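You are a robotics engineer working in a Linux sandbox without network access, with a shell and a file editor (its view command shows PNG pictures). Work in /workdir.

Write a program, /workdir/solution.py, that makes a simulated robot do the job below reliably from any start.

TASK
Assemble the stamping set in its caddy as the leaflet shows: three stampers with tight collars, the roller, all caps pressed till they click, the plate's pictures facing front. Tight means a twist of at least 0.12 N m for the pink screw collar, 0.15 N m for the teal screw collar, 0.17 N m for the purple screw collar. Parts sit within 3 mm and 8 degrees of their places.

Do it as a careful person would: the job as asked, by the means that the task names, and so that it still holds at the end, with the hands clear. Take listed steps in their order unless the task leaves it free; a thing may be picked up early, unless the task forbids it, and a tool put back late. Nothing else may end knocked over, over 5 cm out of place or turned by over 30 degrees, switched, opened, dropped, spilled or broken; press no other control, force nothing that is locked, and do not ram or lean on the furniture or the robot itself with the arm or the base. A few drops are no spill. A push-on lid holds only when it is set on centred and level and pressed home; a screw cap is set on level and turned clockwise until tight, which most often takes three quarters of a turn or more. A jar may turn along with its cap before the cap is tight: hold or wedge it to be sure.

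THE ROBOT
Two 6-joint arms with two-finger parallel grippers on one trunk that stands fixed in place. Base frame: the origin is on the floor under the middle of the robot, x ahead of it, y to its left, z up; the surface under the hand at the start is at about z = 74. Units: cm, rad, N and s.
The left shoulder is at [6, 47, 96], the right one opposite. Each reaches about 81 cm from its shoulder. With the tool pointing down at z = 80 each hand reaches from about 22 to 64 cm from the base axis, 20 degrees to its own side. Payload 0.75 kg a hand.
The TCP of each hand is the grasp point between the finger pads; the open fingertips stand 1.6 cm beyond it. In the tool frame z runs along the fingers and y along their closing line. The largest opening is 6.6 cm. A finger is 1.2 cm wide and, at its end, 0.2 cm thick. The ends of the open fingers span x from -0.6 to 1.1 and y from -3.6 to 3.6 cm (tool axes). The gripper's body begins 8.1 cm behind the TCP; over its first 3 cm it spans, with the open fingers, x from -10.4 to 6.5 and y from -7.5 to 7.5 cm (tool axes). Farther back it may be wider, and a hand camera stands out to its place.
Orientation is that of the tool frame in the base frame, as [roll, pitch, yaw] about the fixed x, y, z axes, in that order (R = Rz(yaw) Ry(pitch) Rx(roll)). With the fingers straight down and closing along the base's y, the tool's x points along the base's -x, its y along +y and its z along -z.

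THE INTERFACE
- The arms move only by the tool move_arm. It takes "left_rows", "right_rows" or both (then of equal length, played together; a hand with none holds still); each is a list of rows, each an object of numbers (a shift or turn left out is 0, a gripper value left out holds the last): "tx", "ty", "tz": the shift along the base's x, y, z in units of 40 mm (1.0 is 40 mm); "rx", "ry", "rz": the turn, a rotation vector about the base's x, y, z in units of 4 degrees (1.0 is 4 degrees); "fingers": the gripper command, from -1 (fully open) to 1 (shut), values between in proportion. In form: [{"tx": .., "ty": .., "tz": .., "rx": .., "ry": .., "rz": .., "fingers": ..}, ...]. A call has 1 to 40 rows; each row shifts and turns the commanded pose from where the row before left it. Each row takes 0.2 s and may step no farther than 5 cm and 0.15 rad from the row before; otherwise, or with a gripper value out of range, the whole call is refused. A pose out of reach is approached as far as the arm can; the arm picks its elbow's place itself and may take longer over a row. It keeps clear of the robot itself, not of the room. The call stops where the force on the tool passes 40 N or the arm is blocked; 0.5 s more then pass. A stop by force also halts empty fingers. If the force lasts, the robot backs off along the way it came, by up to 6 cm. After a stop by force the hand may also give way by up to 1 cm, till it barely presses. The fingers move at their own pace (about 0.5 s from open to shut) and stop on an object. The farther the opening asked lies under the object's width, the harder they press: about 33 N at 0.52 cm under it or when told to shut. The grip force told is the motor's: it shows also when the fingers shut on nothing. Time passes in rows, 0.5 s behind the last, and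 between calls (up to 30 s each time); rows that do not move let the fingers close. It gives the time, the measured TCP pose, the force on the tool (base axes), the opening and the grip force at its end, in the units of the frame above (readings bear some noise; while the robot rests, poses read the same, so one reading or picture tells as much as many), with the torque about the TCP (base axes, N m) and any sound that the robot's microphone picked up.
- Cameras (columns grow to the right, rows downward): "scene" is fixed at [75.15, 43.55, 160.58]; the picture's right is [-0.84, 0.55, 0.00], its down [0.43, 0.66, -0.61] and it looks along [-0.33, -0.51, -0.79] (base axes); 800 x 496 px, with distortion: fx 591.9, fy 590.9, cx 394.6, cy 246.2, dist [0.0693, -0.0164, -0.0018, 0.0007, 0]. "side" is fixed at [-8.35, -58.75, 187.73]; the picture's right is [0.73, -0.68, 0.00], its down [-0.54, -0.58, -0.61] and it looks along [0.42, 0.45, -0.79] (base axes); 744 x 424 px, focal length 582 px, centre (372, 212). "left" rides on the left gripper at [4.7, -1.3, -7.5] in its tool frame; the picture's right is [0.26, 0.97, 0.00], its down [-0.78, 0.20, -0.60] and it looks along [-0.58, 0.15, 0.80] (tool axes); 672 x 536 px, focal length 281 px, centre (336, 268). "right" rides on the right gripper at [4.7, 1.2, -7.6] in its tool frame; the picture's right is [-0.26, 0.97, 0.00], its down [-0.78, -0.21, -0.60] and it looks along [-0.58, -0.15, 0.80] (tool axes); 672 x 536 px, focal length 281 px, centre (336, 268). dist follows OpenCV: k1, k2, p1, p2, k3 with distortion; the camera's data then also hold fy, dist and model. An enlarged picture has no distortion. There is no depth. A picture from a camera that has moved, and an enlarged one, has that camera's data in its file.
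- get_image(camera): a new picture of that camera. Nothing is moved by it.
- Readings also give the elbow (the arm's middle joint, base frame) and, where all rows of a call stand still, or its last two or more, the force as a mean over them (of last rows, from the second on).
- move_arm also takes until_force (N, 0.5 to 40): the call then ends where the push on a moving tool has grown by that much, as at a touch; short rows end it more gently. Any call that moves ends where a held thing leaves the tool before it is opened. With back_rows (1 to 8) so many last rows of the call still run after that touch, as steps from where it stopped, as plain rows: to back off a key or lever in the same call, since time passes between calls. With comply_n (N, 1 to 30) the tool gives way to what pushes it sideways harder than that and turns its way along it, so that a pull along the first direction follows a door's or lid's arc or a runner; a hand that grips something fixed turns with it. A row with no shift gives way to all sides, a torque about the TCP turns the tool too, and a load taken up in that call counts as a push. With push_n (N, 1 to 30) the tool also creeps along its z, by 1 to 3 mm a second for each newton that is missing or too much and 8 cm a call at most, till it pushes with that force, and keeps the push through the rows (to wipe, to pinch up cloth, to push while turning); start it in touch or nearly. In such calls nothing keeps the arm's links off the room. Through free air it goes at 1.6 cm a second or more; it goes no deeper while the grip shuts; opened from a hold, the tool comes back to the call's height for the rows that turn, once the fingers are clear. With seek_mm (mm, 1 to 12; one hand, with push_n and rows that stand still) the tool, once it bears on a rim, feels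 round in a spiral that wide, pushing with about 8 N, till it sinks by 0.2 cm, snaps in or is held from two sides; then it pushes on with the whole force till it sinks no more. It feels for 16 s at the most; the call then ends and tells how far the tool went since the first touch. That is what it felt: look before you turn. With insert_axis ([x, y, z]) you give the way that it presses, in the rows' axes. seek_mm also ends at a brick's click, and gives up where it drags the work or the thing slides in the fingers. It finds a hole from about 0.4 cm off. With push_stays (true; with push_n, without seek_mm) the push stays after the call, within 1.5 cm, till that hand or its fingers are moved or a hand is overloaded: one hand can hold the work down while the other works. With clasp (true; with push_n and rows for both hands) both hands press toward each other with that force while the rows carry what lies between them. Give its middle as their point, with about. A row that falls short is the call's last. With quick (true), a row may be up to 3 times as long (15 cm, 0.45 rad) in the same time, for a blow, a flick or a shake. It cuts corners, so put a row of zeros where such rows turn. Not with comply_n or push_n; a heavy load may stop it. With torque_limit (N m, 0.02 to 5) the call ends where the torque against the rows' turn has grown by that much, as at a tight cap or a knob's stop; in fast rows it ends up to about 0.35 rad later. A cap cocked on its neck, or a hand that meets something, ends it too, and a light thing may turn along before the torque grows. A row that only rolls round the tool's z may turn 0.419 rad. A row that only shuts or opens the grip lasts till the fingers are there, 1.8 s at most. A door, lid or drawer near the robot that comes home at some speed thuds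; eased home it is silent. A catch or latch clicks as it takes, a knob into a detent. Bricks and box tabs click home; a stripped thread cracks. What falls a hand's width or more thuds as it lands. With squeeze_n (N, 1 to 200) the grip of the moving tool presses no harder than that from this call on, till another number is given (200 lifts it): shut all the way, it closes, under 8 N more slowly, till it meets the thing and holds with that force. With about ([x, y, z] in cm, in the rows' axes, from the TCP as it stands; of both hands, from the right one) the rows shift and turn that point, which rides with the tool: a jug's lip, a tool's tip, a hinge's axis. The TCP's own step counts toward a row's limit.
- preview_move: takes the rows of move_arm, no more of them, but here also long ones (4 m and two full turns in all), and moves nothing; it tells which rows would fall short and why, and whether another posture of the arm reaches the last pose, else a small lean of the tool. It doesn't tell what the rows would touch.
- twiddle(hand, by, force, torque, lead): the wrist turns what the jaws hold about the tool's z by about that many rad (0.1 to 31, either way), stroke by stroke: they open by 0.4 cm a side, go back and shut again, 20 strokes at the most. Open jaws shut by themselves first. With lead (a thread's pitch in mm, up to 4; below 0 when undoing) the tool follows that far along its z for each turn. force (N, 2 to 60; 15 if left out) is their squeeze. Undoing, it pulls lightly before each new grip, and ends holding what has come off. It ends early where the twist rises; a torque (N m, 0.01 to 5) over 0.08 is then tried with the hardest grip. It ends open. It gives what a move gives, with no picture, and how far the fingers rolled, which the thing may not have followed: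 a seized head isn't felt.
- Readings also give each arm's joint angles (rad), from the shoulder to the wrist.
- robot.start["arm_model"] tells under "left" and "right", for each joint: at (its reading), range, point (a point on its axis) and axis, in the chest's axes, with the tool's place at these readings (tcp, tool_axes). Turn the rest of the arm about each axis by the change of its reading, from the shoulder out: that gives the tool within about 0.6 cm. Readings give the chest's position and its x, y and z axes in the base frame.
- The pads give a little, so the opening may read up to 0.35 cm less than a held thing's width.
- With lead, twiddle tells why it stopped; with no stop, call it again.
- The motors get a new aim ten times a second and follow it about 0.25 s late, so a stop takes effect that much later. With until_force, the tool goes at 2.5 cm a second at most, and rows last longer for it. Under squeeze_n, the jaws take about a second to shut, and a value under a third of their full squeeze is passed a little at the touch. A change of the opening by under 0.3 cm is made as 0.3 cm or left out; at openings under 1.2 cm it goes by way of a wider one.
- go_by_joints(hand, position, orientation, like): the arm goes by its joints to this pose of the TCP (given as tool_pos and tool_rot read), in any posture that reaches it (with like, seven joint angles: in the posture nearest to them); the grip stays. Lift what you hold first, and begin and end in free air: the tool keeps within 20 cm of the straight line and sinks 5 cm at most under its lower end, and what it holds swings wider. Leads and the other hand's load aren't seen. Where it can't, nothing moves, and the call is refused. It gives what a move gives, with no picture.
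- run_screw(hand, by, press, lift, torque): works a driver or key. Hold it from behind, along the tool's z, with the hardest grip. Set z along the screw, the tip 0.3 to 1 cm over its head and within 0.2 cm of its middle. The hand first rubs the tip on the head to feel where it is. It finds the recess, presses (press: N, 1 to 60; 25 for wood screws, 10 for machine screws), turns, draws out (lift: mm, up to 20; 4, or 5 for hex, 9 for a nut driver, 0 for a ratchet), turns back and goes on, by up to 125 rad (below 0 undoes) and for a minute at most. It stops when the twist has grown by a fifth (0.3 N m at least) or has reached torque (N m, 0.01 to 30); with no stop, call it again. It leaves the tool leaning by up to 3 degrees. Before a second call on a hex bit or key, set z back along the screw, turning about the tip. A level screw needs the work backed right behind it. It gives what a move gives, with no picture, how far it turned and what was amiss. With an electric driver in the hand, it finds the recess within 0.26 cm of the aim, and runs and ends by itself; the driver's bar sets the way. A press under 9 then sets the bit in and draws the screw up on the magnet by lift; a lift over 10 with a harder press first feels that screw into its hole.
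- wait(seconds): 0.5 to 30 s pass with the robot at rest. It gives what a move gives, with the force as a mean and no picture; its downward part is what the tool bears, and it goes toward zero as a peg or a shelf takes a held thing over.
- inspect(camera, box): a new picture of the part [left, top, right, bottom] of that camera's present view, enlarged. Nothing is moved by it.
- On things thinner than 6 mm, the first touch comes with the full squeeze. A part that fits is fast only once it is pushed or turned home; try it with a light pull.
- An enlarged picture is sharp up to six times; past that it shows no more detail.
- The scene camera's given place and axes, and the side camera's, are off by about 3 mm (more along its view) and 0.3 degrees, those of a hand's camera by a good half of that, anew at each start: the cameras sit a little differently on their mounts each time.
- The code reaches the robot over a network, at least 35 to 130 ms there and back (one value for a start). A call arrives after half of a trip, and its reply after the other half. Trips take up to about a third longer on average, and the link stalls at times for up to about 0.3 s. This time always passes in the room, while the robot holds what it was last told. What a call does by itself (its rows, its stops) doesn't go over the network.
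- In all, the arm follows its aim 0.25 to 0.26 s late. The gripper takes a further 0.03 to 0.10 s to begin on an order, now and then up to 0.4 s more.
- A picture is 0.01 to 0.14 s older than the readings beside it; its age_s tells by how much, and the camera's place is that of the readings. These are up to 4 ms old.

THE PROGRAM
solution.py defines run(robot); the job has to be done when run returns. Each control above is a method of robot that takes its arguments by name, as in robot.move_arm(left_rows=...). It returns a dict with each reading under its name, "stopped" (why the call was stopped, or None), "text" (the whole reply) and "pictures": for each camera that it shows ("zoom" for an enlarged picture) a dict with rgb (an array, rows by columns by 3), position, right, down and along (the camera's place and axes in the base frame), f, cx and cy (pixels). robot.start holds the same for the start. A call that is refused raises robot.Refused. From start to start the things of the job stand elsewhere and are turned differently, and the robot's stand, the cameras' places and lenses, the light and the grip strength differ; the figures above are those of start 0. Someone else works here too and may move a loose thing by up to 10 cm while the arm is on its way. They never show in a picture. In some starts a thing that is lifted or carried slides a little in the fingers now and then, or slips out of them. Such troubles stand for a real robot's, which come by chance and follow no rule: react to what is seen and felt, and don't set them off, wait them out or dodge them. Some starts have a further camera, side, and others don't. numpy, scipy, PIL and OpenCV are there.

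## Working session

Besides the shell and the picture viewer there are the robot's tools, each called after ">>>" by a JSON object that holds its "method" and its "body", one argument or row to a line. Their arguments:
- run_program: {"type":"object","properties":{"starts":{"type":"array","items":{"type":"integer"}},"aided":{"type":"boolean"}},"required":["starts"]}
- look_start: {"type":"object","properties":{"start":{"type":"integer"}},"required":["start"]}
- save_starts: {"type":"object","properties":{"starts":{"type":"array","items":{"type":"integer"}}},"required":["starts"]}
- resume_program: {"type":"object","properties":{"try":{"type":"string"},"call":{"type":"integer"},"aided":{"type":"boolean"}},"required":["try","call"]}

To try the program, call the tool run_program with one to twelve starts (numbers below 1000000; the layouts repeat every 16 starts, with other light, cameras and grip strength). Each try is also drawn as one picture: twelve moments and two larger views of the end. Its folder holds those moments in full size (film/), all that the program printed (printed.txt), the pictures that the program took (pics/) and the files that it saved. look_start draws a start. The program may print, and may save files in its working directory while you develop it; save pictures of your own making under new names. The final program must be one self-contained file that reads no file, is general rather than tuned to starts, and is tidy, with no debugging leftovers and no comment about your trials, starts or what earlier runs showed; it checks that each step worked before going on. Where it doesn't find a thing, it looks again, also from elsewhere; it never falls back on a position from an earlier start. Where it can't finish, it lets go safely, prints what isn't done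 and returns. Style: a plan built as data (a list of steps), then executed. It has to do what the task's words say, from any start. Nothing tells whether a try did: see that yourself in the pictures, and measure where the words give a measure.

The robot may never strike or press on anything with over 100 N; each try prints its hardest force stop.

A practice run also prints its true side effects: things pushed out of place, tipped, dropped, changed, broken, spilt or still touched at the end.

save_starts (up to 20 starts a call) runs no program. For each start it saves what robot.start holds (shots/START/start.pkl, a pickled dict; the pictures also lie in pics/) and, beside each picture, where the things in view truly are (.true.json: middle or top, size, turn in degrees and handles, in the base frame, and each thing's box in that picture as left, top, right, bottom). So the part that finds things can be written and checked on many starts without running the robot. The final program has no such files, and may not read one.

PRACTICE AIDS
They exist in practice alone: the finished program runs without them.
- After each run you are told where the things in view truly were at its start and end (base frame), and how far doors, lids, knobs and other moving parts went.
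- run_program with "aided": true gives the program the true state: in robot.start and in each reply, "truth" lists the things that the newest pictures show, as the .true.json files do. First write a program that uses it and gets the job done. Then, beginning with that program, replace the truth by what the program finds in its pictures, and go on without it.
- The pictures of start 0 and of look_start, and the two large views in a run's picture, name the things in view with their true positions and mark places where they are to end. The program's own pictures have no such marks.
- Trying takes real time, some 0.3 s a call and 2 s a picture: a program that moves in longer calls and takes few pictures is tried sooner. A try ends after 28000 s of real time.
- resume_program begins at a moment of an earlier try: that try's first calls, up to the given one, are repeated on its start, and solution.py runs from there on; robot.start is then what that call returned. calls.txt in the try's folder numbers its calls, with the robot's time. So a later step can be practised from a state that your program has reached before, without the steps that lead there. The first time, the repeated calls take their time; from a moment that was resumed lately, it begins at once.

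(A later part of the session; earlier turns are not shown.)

```bash
cd /workdir; for s in 123 124 128; do echo "=== $s"; sed -n '/STEP 22/,$p' runs/041_start$s/log.txt | grep -v "genexpr\|not registered" | sed 's/  */ /g' | cut -c1-190 | head -60; done
```

```text
=== 123
STEP 22 put plate #1347 t2059
 grasp right tilt 30 az 90 camz -0.5 q [ 0.62 0.44 1.95 0.9 0.57 -1.63] h5.2 rise 2.6 6 0.2s
 #1353 locate s0.93 [ 37.68 -10.51 77.75] err [ 0.11 0.28 -0.05] tilt 6/5
 grasp right tilt 30 az 100 camz -0.5 q [ 0.59 0.5 1.86 0.83 0.7 -1.54] h5.2 rise 2.6 6 0.2s
 #1359 locate s0.95 [ 37.68 -10.51 77.77] err [ 0.12 0.28 -0.03] tilt 5/5
 #1365 held s0.92 sup0.92 w0.09 foot [1.51 0. 6.28] err [ 0.05 0.13 -0.08] tilt 5/5
 #1367 held s0.97 sup0.97 w0.09 foot [1.31 0.02 6.29] err [ 0.01 0.15 -0.03] tilt 5/5
 place seat right tilt 31 az 82 camz -0.5 q [ 0.57 1.12 0.59 0.5 1.08 -1.16]
 #1372 held s0.69 sup0.69 w0.09 foot [ 1.28 -0.02 6.31] err [ 0.03 0.03 -0.05] tilt 5/6
 land 4 [0.15 0.04 0.31] trim [2. 4. 4. 1. 0. 2.]
 #1381 held s0.67 sup0.67 w0.09 foot [ 1.14 -0.03 6.32] err [ 0.07 0.18 -0. ] tilt 5/5
 #1390 held s0.71 sup0.71 w0.09 foot [ 1.13 -0.03 6.34] err [ 0.02 0.16 -0.01] tilt 5/5
 #1390 insert from [-0.02 0.07 1.75] [ 0.1 -0. -0.1] true [-0.04 -0.1 1.76]
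 #1392 INS plate seat 0.93 F [-9. -6. 9.] | 24 d8,12 | 103 d11,22
 #1397 guided w0.59 pad [ 0.32 -1.77 6.87] F [6.1 3.4 2.5]
 => truth [61.9, -1.2, 74.9] tilt 90 yaw -91.0 off seat [ 4.7 0.3 -3.7]
STEP 23 push_home plate #1400 t2156
 #1418 wedged s0.00 [0. 0. 0.] [0. 0.] err [-4.7 -0.3 3.7] tilt 0/90
 #1418 wedged s0.07 [ 0.04 -0.19 0.05] [ 1. -2.] err [-4.66 -0.49 3.75] tilt 3/90
 TROUBLE #1418 the plate does not go home
 #1470 survey 24s caddy [53.57 -1.29 77.2 ] leaflet [69.59 -7.81]
 plate [57.27 -0.79 78.6 ] s0.03 az 0 err [-4.7 -0.3 3.7] tilt 0/90
STEP 22 put plate #1470 t2215
 TROUBLE #1470 no grasp takes the plate to its place
 #1527 survey 23s caddy [53.57 -1.29 77.2 ] leaflet [69.59 -7.81]
 plate [57.27 -0.79 78.6 ] s0.04 az 0 err [-4.7 -0.3 3.7] tilt 0/90
STEP 22 put plate #1527 t2274
 TROUBLE #1527 no grasp takes the plate to its place
 restate True left [-7. -7. 15. -1. -8. -3.] -> [-7. 2. -2. -1. 1. -3.]
 restate True left [ 4. 14. -21. 0. 14. -3.] -> [ 4. 10. 4. -2. -5. -3.]
 #1584 survey 23s caddy [53.57 -1.29 77.2 ] leaflet [69.59 -7.81]
 plate [57.27 -0.79 78.6 ] s0.04 az 0 err [-4.7 -0.3 3.7] tilt 0/90
STEP 22 put plate #1584 t2332
 TROUBLE #1584 no grasp takes the plate to its place
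 #1641 survey 25s caddy [53.57 -1.29 77.2 ] leaflet [69.59 -7.81]
 plate [57.27 -0.79 78.6 ] s0.05 az 0 err [-4.7 -0.3 3.7] tilt 0/90
STEP 22 put plate #1641 t2392
 TROUBLE #1641 no grasp takes the plate to its place
 #1698 survey 24s caddy [53.57 -1.29 77.2 ] leaflet [69.59 -7.81]
 plate [57.27 -0.79 78.6 ] s0.03 az 0 err [-4.7 -0.3 3.7] tilt 0/90
STEP 22 put plate #1698 t2451
 TROUBLE #1698 no grasp takes the plate to its place
 #1755 survey 26s caddy [53.57 -1.29 77.2 ] leaflet [69.59 -7.81]
 plate [57.27 -0.79 78.6 ] s0.04 az 0 err [-4.7 -0.3 3.7] tilt 0/90
STEP 22 put plate #1755 t2510
 TROUBLE #1755 no grasp takes the plate to its place
 #1812 survey 26s caddy [53.57 -1.29 77.2 ] leaflet [69.59 -7.81]
 plate [57.27 -0.79 78.6 ] s0.03 az 0 err [-4.7 -0.3 3.7] tilt 0/90
STEP 22 put plate #1812 t2569
 TROUBLE #1812 no grasp takes the plate to its place
=== 124
STEP 22 put plate #1387 t2125
 grasp left tilt 45 az -91 camz -0.7 q [-0.94 0.88 1.23 -0.91 0.56 1.28] h5.2 rise 2.6 6 0.2s
 #1397 locate s0.97 [ 37.16 -11.07 77.75] err [ 0. 0.13 -0.05] tilt 6/5
 grasp left tilt 46 az -85 camz -0.7 q [-0.97 0.83 1.34 -1. 0.41 1.44] h5.2 rise 2.6 6 0.4s
 #1401 locate s0.97 [ 37.11 -11.1 77.91] err [-0.05 0.09 0.11] tilt 5/5
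 #1407 held s0.98 sup0.98 w0.10 foot [ 2.75 -0.05 5.88] err [0.01 0.17 0.13] tilt 5/4
 #1409 held s0.97 sup0.97 w0.10 foot [ 2.61 -0.01 5.92] err [-0.04 0.09 0.14] tilt 5/5
 place seat left tilt 44 az -84 camz -0.7 q [-0.59 1.12 0.69 -0.73 0.91 1.31]
 #1414 held s0.96 sup0.96 w0.10 foot [2.46 0.01 5.98] err [0.01 0.08 0.15] tilt 6/6
 #1419 held s0.98 sup0.98 w0.10 foot [2.4 0.02 6. ] err [ 0.07 -0.03 0.28] tilt 6/6
 #1419 insert from [ 0.02 -0.07 1.39] [-0.8 -0.4 0.1] true [-0.07 0.01 1.11]
 #1420 INS plate seat 0.99 F [ 3. -2. 5.] | 64 d33,-13
 #1423 held s0.97 sup0.97 w0.10 foot [2.32 0.03 6.02] err [ 0.03 -0.01 0.28] tilt 7/6
 place seat left tilt 42 az -85 camz -0.7 q [-0.6 1.17 0.59 -0.65 0.98 1.22]
 #1428 held s0.97 sup0.97 w0.10 foot [2.3 0.03 6.03] err [ 0.05 -0.06 0.29] tilt 5/5
 #1435 held s0.98 sup0.98 w0.10 foot [2.34 0.03 6.03] err [ 0.06 -0.04 0.25] tilt 4/5
 #1435 insert from [0.03 0.01 1.71] [ 0.7 0.1 -0.2] true [-0.02 0.01 1.46]
 #1437 INS plate seat 0.72 F [-4. 4. 6.] | 16 d-2,-14 | 82 d22,-21
 #1442 guided w0.63 pad [0.05 1.32 7.37] F [-14.3 10. 1.6]
 => truth [61.1, -1.8, 76.0] tilt 114 yaw -90.0 off seat [ 3.9 -0.29 -2.6 ]
STEP 23 push_home plate #1445 t2219
 #1463 wedged s0.00 [-0.46 0.1 -0.14] [-1. -6.] err [-4.36 0.39 2.46] tilt 6/114
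 #1463 wedged s0.02 [-0.97 0.01 0.75] [ -0. -21.] err [-4.87 0.3 3.35] tilt 21/114
 TROUBLE #1463 the plate does not go home
 #1477 survey 7s caddy [53.56 -1.7 77.2 ] leaflet [69.62 2.07]
 plate [62.33 -2.01 74.54] s0.57 az 9 err [ 1.17 -0.51 -1.46] tilt 104/114
STEP 22 put plate #1477 t2227
 TROUBLE #1477 no grasp takes the plate to its place
 #1491 survey 5s caddy [53.56 -1.7 77.2 ] leaflet [69.62 2.07]
 plate [62.31 -2.14 74.43] s0.52 az 10 err [ 1.15 -0.65 -1.57] tilt 106/114
STEP 22 put plate #1491 t2227
 TROUBLE #1491 no grasp takes the plate to its place
 #1505 survey 4s caddy [53.56 -1.7 77.2 ] leaflet [69.62 2.07]
 plate [61.96 -2.67 74.54] s0.54 az 1 err [ 0.8 -1.18 -1.46] tilt 114/114
STEP 22 put plate #1505 t2227
 TROUBLE #1505 no grasp takes the plate to its place
 #1519 survey 7s caddy [53.56 -1.7 77.2 ] leaflet [69.62 2.07]
 plate [61.91 -2.59 74.71] s0.56 az -1 err [ 0.75 -1.1 -1.29] tilt 114/114
STEP 22 put plate #1519 t2227
 TROUBLE #1519 no grasp takes the plate to its place
 #1533 survey 7s caddy [53.56 -1.7 77.2 ] leaflet [69.62 2.07]
 plate [62.27 -2.62 74.32] s0.57 az 5 err [ 1.11 -1.13 -1.68] tilt 109/114
STEP 22 put plate #1533 t2227
 TROUBLE #1533 no grasp takes the plate to its place
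 #1547 survey 5s caddy [53.56 -1.7 77.2 ] leaflet [69.62 2.07]
 plate [62.14 -2.41 74.62] s0.59 az 4 err [ 0.98 -0.91 -1.38] tilt 110/114
STEP 22 put plate #1547 t2227
 TROUBLE #1547 no grasp takes the plate to its place
 #1561 survey 4s caddy [53.56 -1.7 77.2 ] leaflet [69.62 2.07]
 plate [62.36 -2.26 74.31] s0.54 az 7 err [ 1.2 -0.76 -1.69] tilt 107/114
STEP 22 put plate #1561 t2227
 TROUBLE #1561 no grasp takes the plate to its place
=== 128
STEP 22 put plate #1318 t1942
 grasp left tilt 45 az -90 camz -0.7 q [-0.93 0.86 1.27 -0.98 0.52 1.37] h5.2 rise 2.6 6 0.2s
 #1328 locate s0.95 [ 37.98 -11.6 77.8 ] err [ 0.09 -0. 0. ] tilt 4/5
 grasp left tilt 45 az -94 camz -0.7 q [-0.91 0.89 1.22 -0.97 0.58 1.31] h5.2 rise 2.6 6 0.2s
 #1332 locate s0.95 [ 38.01 -11.55 77.78] err [ 0.12 0.05 -0.02] tilt 4/5
 #1338 held s0.80 sup0.80 w0.10 foot [ 3.12 -0.06 5.91] err [ 0.08 0.14 -0.07] tilt 5/5
 #1340 held s0.64 sup0.64 w0.10 foot [3.04 0.03 5.97] err [-0.02 0.42 -0.22] tilt 6/5
 place seat left tilt 45 az -86 camz -0.7 q [-0.57 1.14 0.66 -0.79 0.93 1.36]
 #1341 move_arm STOP stopped in row 2 (left hand): the force on the tool passed its limit at 40 N (the readings are from after the 
 place rest [ 37.79 -11.48 74.79] up [ 0.07 -0.02 1. ] v100.0 left tilt 44 az -94 camz -0.7 q [-0.91 0.89 1.18 -0.9 0.61 1.23]
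 #1348 held s0.81 sup0.81 w0.10 foot [ 2.75 -0.13 6.1 ] err [-0.09 0.34 -0.22] tilt 5/11
 #1351 held s0.77 sup0.77 w0.10 foot [ 2.5 -0.1 6.16] err [-0.04 0.28 -0.12] tilt 4/8
 #1360 held s0.73 sup0.73 w0.10 foot [ 2.37 -0.09 6.18] err [-0.04 0.2 -0. ] tilt 4/6
 #1367 held s0.73 sup0.73 w0.10 foot [ 2.2 -0.05 6.22] err [-0.08 0.14 0.09] tilt 4/5
 #1370 held s0.73 sup0.73 w0.10 foot [ 2.02 -0.04 6.28] err [-0.04 0.07 0.11] tilt 4/4
 #1377 held s0.71 sup0.71 w0.10 foot [ 2.01 -0.03 6.3 ] err [-0.02 0.01 0.1 ] tilt 4/4
 #1377 insert from [-0.04 -0.04 2.42] [ 0. -0.1 -0.1] true [-0.02 -0.05 2.32]
 #1379 INS plate rest 1.35 F [ 1. -0. 6.] | 7 d2,-10 | 70 d33,-39
 #1382 held s0.87 sup0.87 w0.10 foot [ 1.95 -0.01 6.3 ] err [ 0. -0.03 0.12] tilt 3/3
 place rest [ 37.79 -11.48 74.79] up [ 0.07 -0.02 1. ] v100.0 left tilt 35 az -96 camz -0.6 q [-0.94 0.94 1.02 -0.58 0.76 0.92]
 #1385 held s0.91 sup0.91 w0.10 foot [ 1.9 -0.04 6.3 ] err [-0.06 -0.03 0.17] tilt 4/4
 #1394 held s0.70 sup0.70 w0.10 foot [ 1.93 -0.01 6.29] err [-0.07 -0.02 0.2 ] tilt 4/4
 #1394 insert from [ 0.05 -0.05 2.41] [ 0.4 -0.5 0. ] true [ 0.09 -0.05 2.22]
 #1396 INS plate rest 1.38 F [-6. 9. 9.] | -1 d8,1 | 73 d24,-27
 #1399 held s0.89 sup0.89 w0.10 foot [ 1.89 -0. 6.29] err [0.13 0.02 0.27] tilt 3/4
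 place rest [ 37.79 -11.48 74.79] up [ 0.07 -0.02 1. ] v100.0 left tilt 35 az -96 camz -0.6 q [-0.94 0.94 1.02 -0.58 0.76 0.92]
 #1402 held s0.90 sup0.90 w0.10 foot [ 1.85 -0.02 6.31] err [-0.03 -0.1 0.18] tilt 4/4
 #1411 held s0.69 sup0.69 w0.10 foot [1.89 0. 6.33] err [-0.01 -0.04 0.14] tilt 4/4
 #1411 insert from [ 0.06 -0.04 2.35] [ 0.2 -0.2 0.1] true [ 0.06 -0.01 2.22]
 #1413 INS plate rest 1.34 F [ 1. -1. 6.] | 8 d11,-8 | 69 d33,-32
 #1416 held s0.88 sup0.88 w0.10 foot [1.88 0. 6.31] err [-0.02 -0.04 0.2 ] tilt 4/4
 place rest [ 37.79 -11.48 74.79] up [ 0.07 -0.02 1. ] v100.0 left tilt 35 az -96 camz -0.6 q [-0.94 0.94 1.02 -0.58 0.76 0.92]
 #1419 held s0.85 sup0.85 w0.10 foot [ 1.9 -0.03 6.3 ] err [ 0.02 -0.1 0.15] tilt 5/5
 #1426 held s0.72 sup0.72 w0.10 foot [ 1.9 -0.01 6.31] err [ 0.04 -0.01 0.19] tilt 4/4
 #1426 insert from [-0.01 0. 2.51] [-0.4 -0.3 0. ] true [-0.06 0.03 2.32]
 #1428 INS plate rest 1.38 F [-2. 4. 8.] | -6 d-7,9 | 73 d24,-23
 #1431 held s0.88 sup0.88 w0.10 foot [ 1.92 -0. 6.31] err [ 0.1 -0.08 0.25] tilt 4/4
 place rest [ 37.79 -11.48 74.79] up [ 0.07 -0.02 1. ] v100.0 left tilt 35 az -95 camz -0.6 q [-0.94 0.94 1.03 -0.58 0.76 0.93]
 #1434 held s0.90 sup0.90 w0.10 foot [ 1.89 -0. 6.33] err [ 0.03 -0.09 0.19] tilt 4/4
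 #1439 held s0.68 sup0.68 w0.10 foot [ 2. -0.02 6.3 ] err [ 0.04 -0.03 0.08] tilt 5/4
 #1448 held s0.71 sup0.71 w0.10 foot [ 2.02 -0.02 6.3 ] err [-0.03 -0.04 0.12] tilt 4/4
 #1448 insert from [ 0. -0.08 2.44] [-0.2 -0.4 -0. ] true [ 0.02 -0.03 2.32]
 #1451 INS plate rest 1.04 F [-10. 18. 14.] | 1 d4,-6 | 47 d10,-20 | 114 d37,-10
 #1454 held s0.85 sup0.85 w0.10 foot [ 1.97 -0.01 6.33] err [-0.03 -0.07 0.09] tilt 5/4
 place rest [ 37.79 -11.48 74.79] up [ 0.07 -0.02 1. ] v100.0 left tilt 35 az -95 camz -0.6 q [-0.94 0.93 1.04 -0.59 0.75 0.93]
 #1457 held s0.89 sup0.89 w0.10 foot [ 1.99 -0.02 6.3 ] err [-0.05 -0.08 0.09] tilt 5/5
 #1460 held s0.71 sup0.71 w0.10 foot [ 1.98 -0.01 6.3 ] err [ 0.04 -0.04 0.16] tilt 4/4
 #1460 insert from [ 0.05 -0.01 2.38] [-0.1 0.1 -0. ] true [0.01 0.03 2.22]
 #1462 INS plate rest 1.31 F [-3. 6. 9.] | -7 d7,6 | 66 d23,-13
 #1465 held s0.85 sup0.85 w0.10 foot [ 2. -0.01 6.32] err [ 0.13 -0.05 0.17] tilt 4/4
 place rest [ 37.79 -11.48 74.79] up [ 0.07 -0.02 1. ] v100.0 left tilt 35 az -95 camz -0.6 q [-0.94 0.93 1.04 -0.59 0.75 0.94]
 #1468 held s0.92 sup0.92 w0.10 foot [ 2. -0.04 6.33] err [-0.06 -0.02 0.04] tilt 5/4
 #1473 held s0.74 sup0.74 w0.10 foot [ 1.97 -0.01 6.36] err [ 0.04 -0.08 0.08] tilt 4/4
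 #1473 insert from [-0.01 -0.06 2.39] [-0.3 -0.3 -0. ] true [-0.06 0.03 2.32]
 #1475 INS plate rest 1.27 F [-6. 7. 7.] | 6 d8,-18 | 62 d26,-20
 #1478 held s0.86 sup0.86 w0.10 foot [ 1.9 -0. 6.4] err [ 0.02 -0.14 0.05] tilt 4/4
 place rest [ 37.79 -11.48 74.79] up [ 0.07 -0.02 1. ] v100.0 left tilt 34 az -95 camz -0.6 q [-0.94 0.93 1.03 -0.57 0.76 0.92]
 #1481 held s0.90 sup0.90 w0.10 foot [ 1.9 -0.01 6.41] err [ 0.03 -0.19 0.08] tilt 5/4
 #1490 held s0.69 sup0.69 w0.10 foot [1.92 0.02 6.4 ] err [ 0.02 -0.12 0.06] tilt 4/4
 #1490 insert from [0.01 0.05 2.28] [ 0.3 -0.2 0.2] true [-0.02 0.15 2.22]
```

```bash
cd /workdir; cat src/35_caddy.py; grep -n -i "plate" src/40_parts.py src/45_scene.py src/46_find.py src/60_rig.py; cat dev/pf.py
```

```text
# ---------------------------------------------------------------- the caddy and its board
# The caddy's frame lies in the middle of its top, x away from the robot.

CADDY_HALF, CADDY_HEIGHT, CHAMFER = np.array([5.31, 13.21]), 2.4, 0.23
BOARD_MIDDLE, BOARD_HALF, BOARD_HEIGHT = np.array([-5.0, 0.0]), np.array([14.9, 31.4]), 0.8
SOCKETS = {'pink': (-1.9, 10.3), 'teal': (-1.9, 3.9), 'purple': (-1.9, -3.3), 'yellow': (-1.9, -10.3)}
SOCKET_SIZES = {'pink': 1.11, 'teal': 1.51, 'purple': 1.91, 'yellow': 0.885}
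SLOT_MIDDLE, SLOT_HALF, SLOT_DEPTH = np.array([3.7, 0.5]), np.array([0.15, 3.05]), 1.6
TABLE_HEIGHT = 74.0
SURE_SUPPORT, LEAST_SUPPORT = 0.92, 0.65


def leaning_in_slot(seat, lean, depth):
    """The plate's pose when it is only this deep in its slot and leans toward the robot by so many degrees."""
    return seat @ shift((SLOT_DEPTH - 0.3) * Z) @ turn(Y, -rad(lean)) @ shift((0.3 - depth) * Z)


def side_points(middle, normal, distance, half_length, count):
    """Points along a straight side, each with that side's normal."""
    places = np.linspace(-half_length, half_length, count)[:, None] * np.cross(Z, normal)
    return np.c_[np.r_[middle, 0] + normal * distance + places, np.tile(normal, (count, 1))]


def rectangle_points(middle, half, corner, spacing):
    sides = []
    for axis, sign in itertools.product((0, 1), (-1, 1)):
        length = half[1 - axis] - corner
        if length > 0:
            sides.append(side_points(middle, sign * np.eye(3)[axis], half[axis], length, int(2 * length / spacing) + 2))
    return np.concatenate(sides)


def caddy_rim():
    """Points on the edges of the caddy's top, and the walls' outward normals."""
    holes = [rectangle_points(SLOT_MIDDLE, SLOT_HALF, 0.2, 0.35),
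             *(side_points(SLOT_MIDDLE, end, SLOT_HALF[1], 0.06, 3) for end in (-Y, Y))]
    for colour, middle in SOCKETS.items():
        size = SOCKET_SIZES[colour]
        sides, half, count = (14, 0.0, 1) if colour == 'yellow' else (6, 0.42 * size, 4)
        holes += [side_points(middle, normal, size, half, count)
                  for normal in compass(np.arange(sides) * 2 * np.pi / sides)]
    rim = np.r_[rectangle_points((0, 0), CADDY_HALF, 1.4, 0.6), np.concatenate(holes) * [1, 1, 1, -1, -1, -1]]
    return rim[:, :3], rim[:, 3:]


CADDY_RIM = caddy_rim()
BOARD_RIM = np.split(rectangle_points(BOARD_MIDDLE, BOARD_HALF, 1.4, 1.2), 2, 1)


def picture_normals(view, points, tangents, outward):
    """Unit normals in the picture of the edges through the points, on their outward side."""
    pixels = view.project(points)
    along = unit(view.project(points + 0.01 * tangents) - pixels)
    normals = along[:, ::-1] * [-1, 1]
    return normals * np.sign(((view.project(points + 0.01 * outward) - pixels) * normals).sum(1))[:, None]


def caddy_edges(view, pose, with_board=False):
    """The edges of the caddy, and of the board under it as long as the caddy has not been touched."""
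    eye = apply(inv(pose), view.eye[None])[0]
    points, walls = CADDY_RIM
    chamfer_seen = ((walls + Z) * (eye - points)).sum(1, keepdims=True) > 0
    top = points - CHAMFER * np.where(chamfer_seen, Z, walls)
    points, sides = BOARD_RIM if with_board else np.zeros((2, 0, 3))
    side_seen = (sides * (eye - points)).sum(1, keepdims=True) > 0
    board = points - Z * (CADDY_HEIGHT + BOARD_HEIGHT / 2 * side_seen)
    points, outward = apply(pose, np.r_[top, board]), np.r_[walls, sides] @ pose[:3, :3].T
    style = np.r_[np.full(len(top), DARKER), np.full(len(board), WARMER)]
    return Edges(points, picture_normals(view, points, np.cross(Z, outward), outward), style)


def caddy_pattern():
    """Points on the bright caddy (+1) and on the dark board and in the sockets (-1)."""
    top, board = rectangle_points((0, 0), CADDY_HALF, 1.0, 1.0), -CADDY_HEIGHT * Z
    bright = [top[:, :3] - top[:, 3:] * inset for inset in (0.5, 1.2)]
    dark = [top[:, :3] + top[:, 3:] * offset + board for offset in (2.2, 3.6)]
    ring = compass(np.arange(8) * np.pi / 4)
    for colour, middle in SOCKETS.items():
        bright.append(np.r_[middle, 0] + ring * (SOCKET_SIZES[colour] + 0.8))
        dark.append(np.r_[middle, 0] + ring * SOCKET_SIZES[colour] * 0.55)
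    bright, dark = np.concatenate(bright), np.concatenate(dark)
    return np.r_[bright, dark], np.r_[np.ones(len(bright)), -np.ones(len(dark))]


CADDY_PATTERN = caddy_pattern()
CADDY_TINT = np.array([1.05, 1.0, 0.91])


def white_balance(view, caddy):
    """The gains for red, green and blue that give the caddy's top its true tint, or None if too little of it shows."""
    points, signs = CADDY_PATTERN
    pixels = view.project(apply(caddy, points[signs > 0]))
    colours = view.sample(view.rgb, pixels)[view.sample(view.clear, pixels) > 0]
    if len(colours) < 30:
        return None
    gain = CADDY_TINT / np.maximum(np.median(colours, 0), 1)
    return gain / gain.mean()


def caddy_look(view):
    """High on the cream caddy, low on the grey board and on coloured things."""
    warmth = view.feature('warmth')
    return view.feature('light') + 2 * np.minimum(warmth, 0.15) - 2 * np.maximum(view.feature('saturation') - 0.25, 0)


def find_caddy(view):
    """The caddy's pose from a view of the whole table, or None."""
    height = TABLE_HEIGHT + BOARD_HEIGHT + CADDY_HEIGHT
    look, found = caddy_look(view), []
    for x, y in itertools.product((36, 46, 56), (-22, -10, 2, 14)):
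        def place(amounts):
            return shift(np.array([x, y, height]) + amounts * [1, 1, 0]) @ turn(Z, amounts[:, 2])
        amounts, score = best_placing(view, look, *CADDY_PATTERN, place, np.array([4, 4, 0.15]), 500, 4)
        found.append((score, place(amounts[None])[0]))
    score, pose = max(found, key=lambda item: item[0])
    fit = fit_edges([view], partial(caddy_edges, with_board=True), pose, np.diag([1, 1, 0, 0, 0, 0.05]), (6, 4, 3, 2, 2))
    return fit.pose if score > 0.55 and fit.support > 0.35 else None


def fit_caddy(view, caddy, freedom, mask, with_board=False):
    """Fits the caddy, which may seem off by the freedom's twists about the eye; its own edges give the support."""
    def place(amounts):
        return nudge(shift(view.eye), amounts @ freedom.T) @ shift(-view.eye) @ caddy

    doubt = view.focal[0] * norm(freedom[3:]) + view.scale(caddy[:3, 3]) * norm(freedom[:3])
    reaches, fits = [r for r in (14, 10, 7, 5) if r < 1.5 * doubt] + [4, 3, 2, 2], []
    for seed in range(8 if doubt > 14 else 1):
        start = caddy
        if seed:
            spread = np.full(freedom.shape[1], 1.2)
            start = place(best_placing(view, caddy_look(view), *CADDY_PATTERN, place, spread, seed=seed)[0][None])[0]
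        fit = fit_edges([view], partial(caddy_edges, with_board=with_board), start, freedom, reaches, view.eye, [mask])
        offsets, found, in_view = find_edges(view, caddy_edges(view, fit.pose), 2, mask)
        fits.append(replace(fit, support=(found & (np.abs(offsets) < 1.2)).sum() / max(in_view.sum(), 25), count=in_view.sum()))
        if fits[-1].support > SURE_SUPPORT or (seed > 1 and max(fit.count for fit in fits) < 25):
            break
    return max(fits, key=lambda fit: fit.support)


def sliding_freedom(view, caddy, reach):
    """The twists about the eye by which the caddy may have slid on the board."""
    turning = np.r_[np.cross(Z, view.eye - caddy[:3, 3]), Z] / 15
    return reach * np.c_[np.eye(6)[:, :2], turning]


LEAFLET_HALF, LEAFLET_LEAN = 21.0, rad(30)


def leaflet_pattern():
    """Points on the white leaflet (+1) and on the table in front of it and beside it (-1)."""
    across, up = np.linspace(-1, 1, 30)[:, None] * Y, np.sin(LEAFLET_LEAN) * X + np.cos(LEAFLET_LEAN) * Z
    white = [across * (LEAFLET_HALF - 0.7) + up * height for height in (0.6, 1.5)]
    wood = [across * (LEAFLET_HALF + 3) - X * ahead for ahead in (0.6, 1.5)]
    for side, height in itertools.product((-Y, Y), (1, 2, 3, 4, 5)):
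        white.append([side * (LEAFLET_HALF - inset) + up * height for inset in (0.7, 2.0)])
        wood.append([side * (LEAFLET_HALF + offset) + up * height for offset in (0.7, 2.0)])
    white, wood = np.concatenate(white), np.concatenate(wood)
    return np.r_[white, wood], np.r_[np.ones(len(white)), -np.ones(len(wood))]


def find_leaflet(views, caddy):
    """The pose of the middle of the leaflet's lower edge, or None."""
    points, signs = leaflet_pattern()
    beyond = caddy @ shift([BOARD_MIDDLE[0] + BOARD_HALF[0] + 8, 0, -CADDY_HEIGHT - BOARD_HEIGHT])

    def place(amounts):
        return beyond @ shift(amounts * [1, 1, 0]) @ turn(Z, amounts[:, 2])

    found = []
    for view in views:
        amounts, score = best_placing(view, -10 * view.feature('saturation'), points, signs, place, np.array([3, 8, 0.15]))
        pose = place(amounts[None])[0]
        found.append((score * view.sample(view.clear, view.project(apply(pose, points))).mean() ** 0.5, pose))
    score, pose = max(found, key=lambda item: item[0])
    return pose if score > 0.5 else None


src/40_parts.py:61:        if self.kind == 'plate':
src/40_parts.py:101:def plate_shape():
src/40_parts.py:102:    """The plate's blue back; the thin, pale picture layer on its front is left out."""
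src/40_parts.py:105:    return Shape('plate', 'blue', 6.0, [np.concatenate(corners)], [],
src/40_parts.py:124:    shapes['plate'] = plate_shape()
src/45_scene.py:7:PLATE_HOLDER = (np.array([-16.1, -9.5, BOARD_TOP + 0.7]), np.array([1.2, 4.0, 0.7]))
src/45_scene.py:22:    if shape.kind == 'plate':
src/45_scene.py:59:        self.parts['plate'].berths.append(caddy @ shift(np.r_[PLATE_HOLDER[0][:2], BOARD_TOP]))
src/45_scene.py:87:        return min(box_distance(*self.fixture(box), point) for box in (PLATE_HOLDER, HANDLE_BLOCK))
src/45_scene.py:102:        boxes = [self.fixture(PLATE_HOLDER), self.fixture(HANDLE_BLOCK), ROBOT_BENCH]
src/45_scene.py:123:        for zone, box in enumerate((BOARD_BOX, PLATE_HOLDER, HANDLE_BLOCK, CADDY_BOX), BOARD_ZONE):
src/46_find.py:27:    if shape.kind == 'plate' and apply(inv(pose), view.eye[None])[0, 0] < -0.1:
src/46_find.py:33:def template(view, shape, pose):
src/46_find.py:49:    weights, evidence = template(view, shape, pose) * view.clear, view.evidence(shape.colour)
src/46_find.py:56:    weights = template(view, shape, pose)
src/46_find.py:63:    scores = cv2.matchTemplate(evidence, weights[top:top + height, left:left + width], cv2.TM_CCORR)
src/46_find.py:69:def fit_plate(view, shape, pose, freedom, pivot):
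src/46_find.py:70:    """Fits the plate by its blue face and rim as a whole, since it is too thin to show two edges."""
src/46_find.py:137:    def showing_plate(self, shape, pose):
src/46_find.py:138:        """The plate less what is sunk in a slot."""
src/46_find.py:140:        tops = [self.scene.fixture(box)[0][2, 3] + box[1][2] for box in (PLATE_HOLDER, CADDY_BOX)
src/46_find.py:149:        if shape.kind == 'plate':
src/46_find.py:150:            return fit_plate(crop, self.showing_plate(shape, pose), pose, freedom, pivot)
src/46_find.py:184:        if part.shape.kind == 'plate':
src/46_find.py:191:        if straight.score > SURE_SCORE and part.shape.kind != 'plate':
src/46_find.py:198:    def fit_wedged(self, view, plate, seat):
src/46_find.py:199:        """Fits the plate in its slot, where it may be home, hang on one corner or lean either way."""
src/46_find.py:202:        sightings = [self.fit_standing(view, plate, start) for start in [seat] + starts]
src/46_find.py:255:            for box in (PLATE_HOLDER, HANDLE_BLOCK):
src/60_rig.py:133:        for box in (PLATE_HOLDER, HANDLE_BLOCK):
src/60_rig.py:258:            starts = nodded([0.0, -0.25, 0.25] if free and part.shape.kind != 'plate' else [0.0])
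from rl import *
import sys
# pf.py RUN:n ... : whole hand views with the caddy's edge points and mask
ims=[]
for a in sys.argv[1:]:
    run,n=a.split(':'); l=[l for l in looks(run) if l['n']==int(n)][0]
    v=lview(l); R=Rig.__new__(Rig); R.scene=lscene(l); mask=R.free_of_parts(v)
    e=caddy_edges(v,l['caddy']); off,found,inv_=find_edges(v,e,2,mask)
    im=v.rgb.copy(); im[mask==0]=im[mask==0]*.6+np.array([60,0,0])
    for q,f,i,o in zip(v.project(e.points),found,inv_,off): dots(im,[q],(0,255,0) if f and abs(o)<1.2 else (255,0,0) if i else (255,255,0),1.3)
    ims.append(tag(im,a))
sheet(ims,2,'/workdir/tmp/a.png')
```

```bash
cd /workdir; for f in runs/0[34]*_start*/log.txt; do s=$(echo $f | cut -d/ -f2); if grep -q "STEP 22" $f; then echo "== $s: $(sed -n '/STEP 22/,$p' $f | grep -m1 'place seat' | sed 's/  */ /g' | cut -c12-100)"; sed -n '/STEP 22/,$p' $f | grep "INS plate seat\|guided\|=> truth\|pushed\|STOP" | head -9 | sed 's/  */ /g' | cut -c1-110 | awk '{printf "%s ;", $0} END {print ""}' | sed 's/INS plate seat//g; s/F \[[^]]*\]//g; s/off seat[^;]*//g; s/#[0-9]*//g; s/  */ /g' | cut -c1-330; fi; done | tail -90
```

```text
== 034_start64:  left tilt 45 az -85 camz -0.7 q [-0.58 1.12 0.7 -0.77 0.9 1.37]
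 0.79 | 49 d2,-3 ; 1.35 | 70 d14,-9 ; 1.08 | 78 d14,-12 ; 1.08 | 78 d53,-10 ; 0.72 | 42 d13,6 ; 1.01 | 71 d20,-10 ; 1.02 | 72 d27,-3 ; 0.86 | 56 d16,-4 ; 0.16 | 25 d-1,-5 | 26 d5,-11 ;
== 034_start65:  left tilt 37 az -90 camz -0.6 q [-0.64 1.03 0.85 -0.65 0.95 1.2 ]
 0.66 | 2 d6,-4 | 49 d17,-10 | 76 d14,-4 ; 1.53 | 48 d2,-4 ; 0.20 | 4 d2,8 | -2 d-2,-7 | 30 d11,-3 ; => truth [52.2, -1.5, 78.6] tilt 0 yaw -90.0 ; => truth [52.2, -1.5, 78.6] tilt 0 yaw -90.0 ;
== 034_start66:  right tilt 22 az 89 camz -0.4 q [ 0.68 1.03 0.76 0.26 1.13 -0.96]
 0.16 | 13 d-1,-4 | 31 d-2,19 | 26 d9,14 ; => truth [51.9, -6.4, 78.6] tilt 3 yaw -90.0 ; => truth [51.9, -6.4, 78.6] tilt 3 yaw -90.0 ;
== 034_start68:  left tilt 41 az -84 camz -0.6 q [-0.56 1.11 0.66 -0.76 0.96 1.42]
 -0.43 | 20 d-6,9 | -33 d-4,-6 ; => truth [57.0, -1.5, 78.6] tilt 4 yaw -90.0 ; => truth [57.0, -1.5, 78.6] tilt 4 yaw -90.0 ;
== 034_start69:  right tilt 15 az 90 camz -0.3 q [ 0.78 1.03 0.74 0.21 1.19 -0.91]
 0.12 | -31 d5,3 | -10 d1,3 | 22 d7,-1 ; => truth [47.2, -1.5, 78.6] tilt 0 yaw -90.0 ; => truth [47.2, -1.5, 78.6] tilt 0 yaw -90.0 ;
== 034_start70:  right tilt 30 az 81 camz -0.5 q [ 0.57 1.1 0.62 0.51 1.07 -1.12]
 0.37 | 8 d9,23 | 47 d19,2 ; => truth [55.4, -1.1, 79.2] tilt 41 yaw -91.0 ; => truth [55.4, -1.1, 79.2] tilt 41 yaw -91.0 ;
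== 034_start73:  right tilt 22 az 88 camz -0.4 q [ 0.66 1.01 0.79 0.32 1.12 -1.01]
 1.24 | 33 d10,24 | 99 d16,9 ; 0.13 | 17 d-1,2 | 22 d1,10 | 23 d13,10 ; => truth [52.2, -6.5, 78.6] tilt 0 yaw -90.0 ; => truth [52.2, -6.5, 78.6] tilt 0 yaw -90.0 ;
== 034_start75:  right tilt 29 az 81 camz -0.5 q [ 0.58 1.13 0.54 0.46 1.12 -1.13]
 0.45 | 24 d-8,16 | 55 d23,9 ; => truth [55.6, -1.4, 79.2] tilt 31 yaw -90.0 ; => truth [55.6, -1.4, 79.2] tilt 31 yaw -90.0 ;
== 034_start76:  left tilt 34 az -84 camz -0.6 q [-0.63 1.12 0.64 -0.49 1.01 1.04]
 0.06 | 15 d-9,4 | 16 d3,-8 ; => truth [55.7, -0.6, 78.6] tilt 2 yaw -87.0 ; => truth [55.7, -0.6, 78.6] tilt 2 yaw -87.0 ;
== 034_start77:  right tilt 22 az 90 camz -0.4 q [ 0.66 1.03 0.75 0.31 1.15 -1.04]
 0.43 | 23 d8,12 | 24 d12,-0 | 53 d11,1 ; => truth [52.4, -6.6, 78.6] tilt 3 yaw -90.0 ; => truth [52.4, -6.6, 78.6] tilt 3 yaw -90.0 ;
== 034_start78:  right tilt 23 az 88 camz -0.4 q [ 0.62 1.01 0.79 0.4 1.14 -0.96]
 1.14 | 22 d8,10 | 89 d5,35 ; -0.03 | -3 d0,3 | 6 d-7,14 | 7 d5,6 ; => truth [52.1, -6.6, 78.6] tilt 0 yaw -90.0 ; => truth [52.1, -6.6, 78.6] tilt 0 yaw -90.0 ;
== 034_start79:  right tilt 13 az 91 camz -0.2 q [ 0.7 1.06 0.66 0.15 1.22 -0.92]
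 move_arm STOP stopped in row 8 (right hand): the force on the tool passed its limit at 40 N (the readin ; move_arm STOP stopped in row 7 (right hand): the force on the tool passed its limit at 40 N (the readin ; move_arm STOP stopped in row 5 (right hand): the force on the tool passed its limit at 40 N (the readin ; move_arm ST
== 035_start75:  right tilt 30 az 81 camz -0.5 q [ 0.58 1.12 0.58 0.48 1.09 -1.15]
 -0.48 | -13 d-6,2 | -38 d6,-4 ; guided w0.64 pad [ 0.11 -1.9 6.3 ] ; => truth [57.2, -1.5, 78.6] tilt 2 yaw -90.0 ; => truth [57.2, -1.5, 78.6] tilt 2 yaw -90.0 ;
== 036_start70:  right tilt 29 az 81 camz -0.5 q [ 0.58 1.12 0.56 0.48 1.11 -1.09]
 0.47 | 19 d0,16 | 57 d21,3 ; guided w0.63 pad [ 0.1 -1.68 6.48] ; => truth [57.1, -1.8, 79.1] tilt 11 yaw -90.0 ; => truth [57.1, -1.8, 79.1] tilt 11 yaw -90.0 ;
== 037_start64:  left tilt 43 az -84 camz -0.7 q [-0.58 1.11 0.69 -0.74 0.91 1.35]
 0.93 | 63 d30,-11 ; 0.68 | 38 d0,2 ; -0.18 | 15 d3,2 | -8 d-3,11 ; guided w0.63 pad [-0.05 1.88 6.05] ; => truth [57.2, -1.5, 78.6] tilt 0 yaw -90.0 ; => truth [57.2, -1.5, 78.6] tilt 0 yaw -90.0 ;
== 038_start70:  right tilt 31 az 81 camz -0.5 q [ 0.57 1.08 0.66 0.53 1.03 -1.15]
 0.55 | 25 d-12,12 | 65 d3,29 ; guided w0.63 pad [ 0.16 -1.72 6.93] ; => truth [57.0, -1.4, 78.6] tilt 3 yaw -90.0 ; => truth [57.0, -1.4, 78.6] tilt 3 yaw -90.0 ;
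== 040_start80:  left tilt 43 az -87 camz -0.7 q [-0.57 1.17 0.6 -0.74 0.97 1.31]
 1.61 | 71 d42,-7 ; 1.28 | 58 d18,-18 ; 1.39 | 69 d20,-1 ; 1.18 | 83 d24,-25 ; 1.02 | 67 d35,-6 ; 0.06 | -12 d-3,-8 | 16 d13,-7 ; guided w0.65 pad [0.12 1.77 6.24] ; => truth [57.2, -1.6, 78.6] tilt 0 yaw -90.0 ; => truth [57.2, -1.6, 78.6] tilt 0 yaw -90.0 ;
== 040_start81:  left tilt 39 az -89 camz -0.6 q [-0.64 1.02 0.86 -0.67 0.92 1.22]
 1.11 | 7 d9,-19 | 86 d29,-5 ; guided w0.67 pad [0.07 1.25 6.69] ; => truth [52.3, -1.1, 79.0] tilt 11 yaw -90.0 ; pushed [52.78 -3.22 82.27] right False ; => truth [52.4, -1.5, 78.6] tilt 5 yaw -90.0 ;
== 040_start82:  right tilt 14 az 87 camz -0.2 q [ 0.68 1.01 0.75 0.12 1.24 -0.88]
 0.16 | -17 d0,1 | -2 d5,7 | 26 d12,4 ; guided w0.61 pad [-0.08 -0.35 5.44] ; => truth [52.0, -6.5, 78.6] tilt 2 yaw -91.0 ; pushed [51.88 -4.11 82.38] right False ; => truth [51.9, -6.5, 78.6] tilt 3 yaw -91.0 ;
== 040_start83:  right tilt 31 az 89 camz -0.5 q [ 0.5 1.03 0.8 0.55 1.06 -1.32]
 0.03 | 6 d-2,4 | -21 d-10,-4 | 13 d9,6 ; guided w0.62 pad [-0.03 -1.79 5.24] ; => truth [57.0, -6.5, 78.6] tilt 0 yaw -90.0 ; => truth [57.0, -6.5, 78.6] tilt 0 yaw -90.0 ;
== 040_start84:  left tilt 42 az -85 camz -0.7 q [-0.55 1.13 0.63 -0.78 0.98 1.42]
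 1.00 | 29 d40,1 | 110 d46,-25 ; -0.07 | 2 d5,2 | 3 d-2,-13 ; guided w0.59 pad [0.43 1.93 6.78] ; => truth [57.1, -1.4, 78.6] tilt 0 yaw -90.0 ; => truth [57.1, -1.4, 78.6] tilt 0 yaw -90.0 ;
== 040_start85:  left tilt 20 az -91 camz -0.3 q [-0.75 0.96 0.87 -0.34 1.06 0.89]
 0.18 | 24 d9,-5 | 1 d-8,-2 | 28 d17,-7 ; guided w0.60 pad [0.12 1.78 5.73] ; => truth [47.3, -1.6, 78.6] tilt 2 yaw -90.0 ; => truth [47.3, -1.6, 78.6] tilt 2 yaw -90.0 ;
== 040_start86:  right tilt 28 az 81 camz -0.5 q [ 0.58 1.15 0.51 0.46 1.14 -1.06]
 move_arm STOP stopped in row 2 (right hand): the force on the tool passed its limit at 40 N (the readin ; -0.13 | 14 d1,10 | -3 d1,4 ; move_arm STOP stopped in row 9 (right hand): the force on the tool passed its limit at 40 N (the readin ; => truth [57.2, -1.4, 78.6] tilt 0 yaw -90.0 ; => truth [57.2, -1.4, 78.6] tilt 0 yaw -9
== 040_start89:  right tilt 16 az 87 camz -0.3 q [ 0.65 0.99 0.81 0.22 1.18 -0.98]
 0.14 | -1 d-4,9 | 6 d1,-0 | 24 d5,3 ; guided w0.61 pad [ 0.17 -0.79 5.52] ; => truth [52.3, -6.5, 78.6] tilt 2 yaw -90.0 ; => truth [52.3, -6.5, 78.6] tilt 2 yaw -90.0 ;
== 040_start90:  left tilt 22 az -88 camz -0.4 q [-0.77 0.96 0.9 -0.29 1.04 0.96]
 1.55 | 50 d16,-19 ; 0.22 | 24 d9,-14 | -2 d-9,-11 | 32 d2,0 ; guided w0.63 pad [0.04 1.79 5.06] ; => truth [47.1, -1.6, 78.6] tilt 0 yaw -90.0 ; => truth [47.1, -1.6, 78.6] tilt 0 yaw -90.0 ;
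== 040_start95:  right tilt 15 az 91 camz -0.3 q [ 0.67 0.97 0.84 0.19 1.12 -0.97]
 0.40 | 7 d4,5 | 18 d13,-1 | 50 d9,-1 ; guided w0.62 pad [ 0.02 -0.55 5.82] ; => truth [52.1, -6.5, 78.6] tilt 0 yaw -90.0 ; => truth [52.1, -6.5, 78.6] tilt 0 yaw -90.0 ;
== 041_start123:  right tilt 31 az 82 camz -0.5 q [ 0.57 1.12 0.59 0.5 1.08 -1.16]
 0.93 | 24 d8,12 | 103 d11,22 ; guided w0.59 pad [ 0.32 -1.77 6.87] ; => truth [61.9, -1.2, 74.9] tilt 90 yaw -91.0 ;
== 041_start124:  left tilt 44 az -84 camz -0.7 q [-0.59 1.12 0.69 -0.73 0.91 1.31]
 0.99 | 64 d33,-13 ; 0.72 | 16 d-2,-14 | 82 d22,-21 ; guided w0.63 pad [0.05 1.32 7.37] ; => truth [61.1, -1.8, 76.0] tilt 114 yaw -90.0 ;
== 041_start128:  left tilt 45 az -86 camz -0.7 q [-0.57 1.14 0.66 -0.79 0.93 1.36]
 move_arm STOP stopped in row 2 (left hand): the force on the tool passed its limit at 40 N (the reading ;
== 041_start130:  right tilt 15 az 88 camz -0.3 q [ 0.67 0.98 0.82 0.15 1.19 -0.91]
 0.23 | 8 d-1,10 | -2 d5,5 | 33 d7,6 ; guided w0.61 pad [ 0.09 -0.71 5.76] ; => truth [52.1, -6.6, 78.6] tilt 2 yaw -91.0 ; => truth [52.1, -6.6, 78.6] tilt 2 yaw -91.0 ;
== 041_start131:  right tilt 30 az 90 camz -0.5 q [ 0.51 1.05 0.76 0.53 1.09 -1.3 ]
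 0.04 | -12 d-7,3 | 12 d-4,-4 | 14 d6,-2 ; guided w0.61 pad [ 0.06 -2.05 5.34] ; => truth [57.1, -6.6, 78.6] tilt 0 yaw -90.0 ; => truth [57.1, -6.6, 78.6] tilt 0 yaw -90.0 ;
== 041_start134:  right tilt 30 az 82 camz -0.5 q [ 0.57 1.12 0.58 0.52 1.09 -1.12]
 0.11 | -6 d-11,4 | 21 d5,4 ; guided w0.64 pad [ 0.2 -1.91 6.65] ; => truth [57.2, -1.9, 79.0] tilt 10 yaw -90.0 ; pushed [56.72 0.27 82.23] right False ; => truth [57.3, -1.4, 78.6] tilt 5 yaw -90.0 ;
== 041_start137:  right tilt 17 az 88 camz -0.3 q [ 0.64 0.98 0.84 0.25 1.16 -1. ]
 0.07 | -3 d0,1 | 8 d4,5 | 17 d8,7 ; guided w0.61 pad [ 0.19 -0.44 5.66] ; => truth [52.0, -6.5, 78.6] tilt 3 yaw -90.0 ; => truth [52.0, -6.5, 78.6] tilt 3 yaw -90.0 ;
== 041_start138:  left tilt 20 az -89 camz -0.3 q [-0.77 0.98 0.84 -0.26 1.1 0.92]
 0.21 | 6 d-5,3 | 30 d-5,-6 | 31 d3,1 ; guided w0.60 pad [-0.11 2. 5.3 ] ; => truth [47.1, -1.4, 78.6] tilt 1 yaw -90.0 ; => truth [47.1, -1.4, 78.6] tilt 1 yaw -90.0 ;
== 041_start140:  left tilt 43 az -84 camz -0.7 q [-0.6 1.13 0.66 -0.7 0.93 1.29]
 0.95 | 60 d36,-19 ; 0.08 | 9 d0,-10 | 18 d10,-9 ; guided w0.64 pad [0.09 1.92 5.92] ; => truth [57.2, -1.5, 78.6] tilt 0 yaw -90.0 ; => truth [57.2, -1.5, 78.6] tilt 0 yaw -90.0 ;
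== 041_start91:  right tilt 31 az 82 camz -0.5 q [ 0.57 1.13 0.58 0.51 1.08 -1.17]
 0.87 | 32 d-1,11 | 97 d16,19 ; guided w0.65 pad [ 0.14 -1.82 6.99] ; => truth [57.0, -1.4, 78.6] tilt 5 yaw -90.0 ; => truth [57.0, -1.4, 78.6] tilt 5 yaw -90.0 ;
== 041_start92:  left tilt 42 az -85 camz -0.7 q [-0.6 1.17 0.59 -0.65 0.98 1.23]
 1.57 | 87 d33,-3 ; 0.51 | -30 d-8,-19 | 61 d27,-11 ; guided w0.65 pad [0.1 1.45 6.92] ; => truth [57.2, -1.5, 78.6] tilt 2 yaw -90.0 ; => truth [57.2, -1.5, 78.6] tilt 2 yaw -90.0 ;
```

```bash
cd /workdir; sed -n 98,110p src/40_parts.py; ls runs/041_start123/pics | tail -5; ls runs/041_start123/pics | wc -l; cat dev/rl.py | head -40; sed -n '1385,1402p' runs/041_start123/calls.txt
```

```text
    return Shape('cap', colour, height, [body], [(0.02, bore, -1)], grips, (0, 90, 180))


def plate_shape():
    """The plate's blue back; the thin, pale picture layer on its front is left out."""
    corners = [ring(0.4, 0, 16)[:, [2, 0, 1]] + [x, y, z]
               for x, y, z in itertools.product((-0.05, 0.1), (-2.6, 2.6), (0.4, 5.6))]
    return Shape('plate', 'blue', 6.0, [np.concatenate(corners)], [],
                 [Grip(5.2, 0.2, 0.25 * abs(side), side) for side in (-2.0, -0.8, 0.8, 2.0)],
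                 (90, 270), 2 * np.pi)


def all_shapes():
948_left.png
954_left.json
954_left.png
957_left.json
957_left.png
766
from dv import *
from util import load
def looks(run):
    d=glob.glob(f'/workdir/runs/{run}*')[0]; L=pickle.load(open(d+'/looks.pkl','rb'))
    import os
    F=sorted([f for f in glob.glob(d+'/pics/*.png') if f.endswith(('left.png','right.png')) and not os.path.basename(f).startswith('000')],key=lambda f:int(os.path.basename(f).split('_')[0]))
    if len(F)!=len(L): print('pics',len(F),'looks',len(L))
    for l,f in zip(L[::-1],F[::-1]): l['file']=f
    G={}
    for l in L:
        if l.get('gain') is None and G.get(l['hand']) is None: G[l['hand']]=white_balance(lview(l),l['caddy'])
    for l in L:
        if l.get('gain') is None: l['gain']=G.get(l['hand'])
    return L
def lview(l):
    f=l['file']
    v=View(load(f),l['pose'])
    for side in(-1,1): v.hide(apply(l['tool'],finger_corners(l['opening'],side)),6)
    if l.get('gain') is not None: v.balance(l['gain'])
    return v
def lscene(l):
    sc=Scene(l['caddy']); sc.leaflet=l['leaflet']
    for n,(pose,pl,s) in l['parts'].items(): p=sc.parts[n]; p.pose,p.placed,p.score=pose,pl,s
    return sc
def drawpart(im,v,shape,pose,col=(0,255,0)):
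    for _,px in outlines(v,shape,pose): cv2.polylines(im,[np.round(px*16).astype(np.int32)],True,col,1,cv2.LINE_AA,4)
    return im
def up(im,k): return cv2.resize(im,None,fx=k,fy=k,interpolation=cv2.INTER_CUBIC)
1385 2126.0 s move_arm
1386 2127.4 s move_arm
1387 2130.2 s move_arm
1388 2131.8 s move_arm
1389 2134.5 s move_arm
1390 2134.6 s get_image
1391 2138.9 s move_arm
1392 2141.1 s move_arm
1393 2142.6 s move_arm
1394 2143.8 s move_arm
1395 2146.0 s move_arm
1396 2148.8 s move_arm
1397 2151.4 s move_arm
1398 2152.8 s move_arm
1399 2154.0 s move_arm
1400 2155.6 s move_arm
1401 2156.8 s move_arm
1402 2161.4 s move_arm
```

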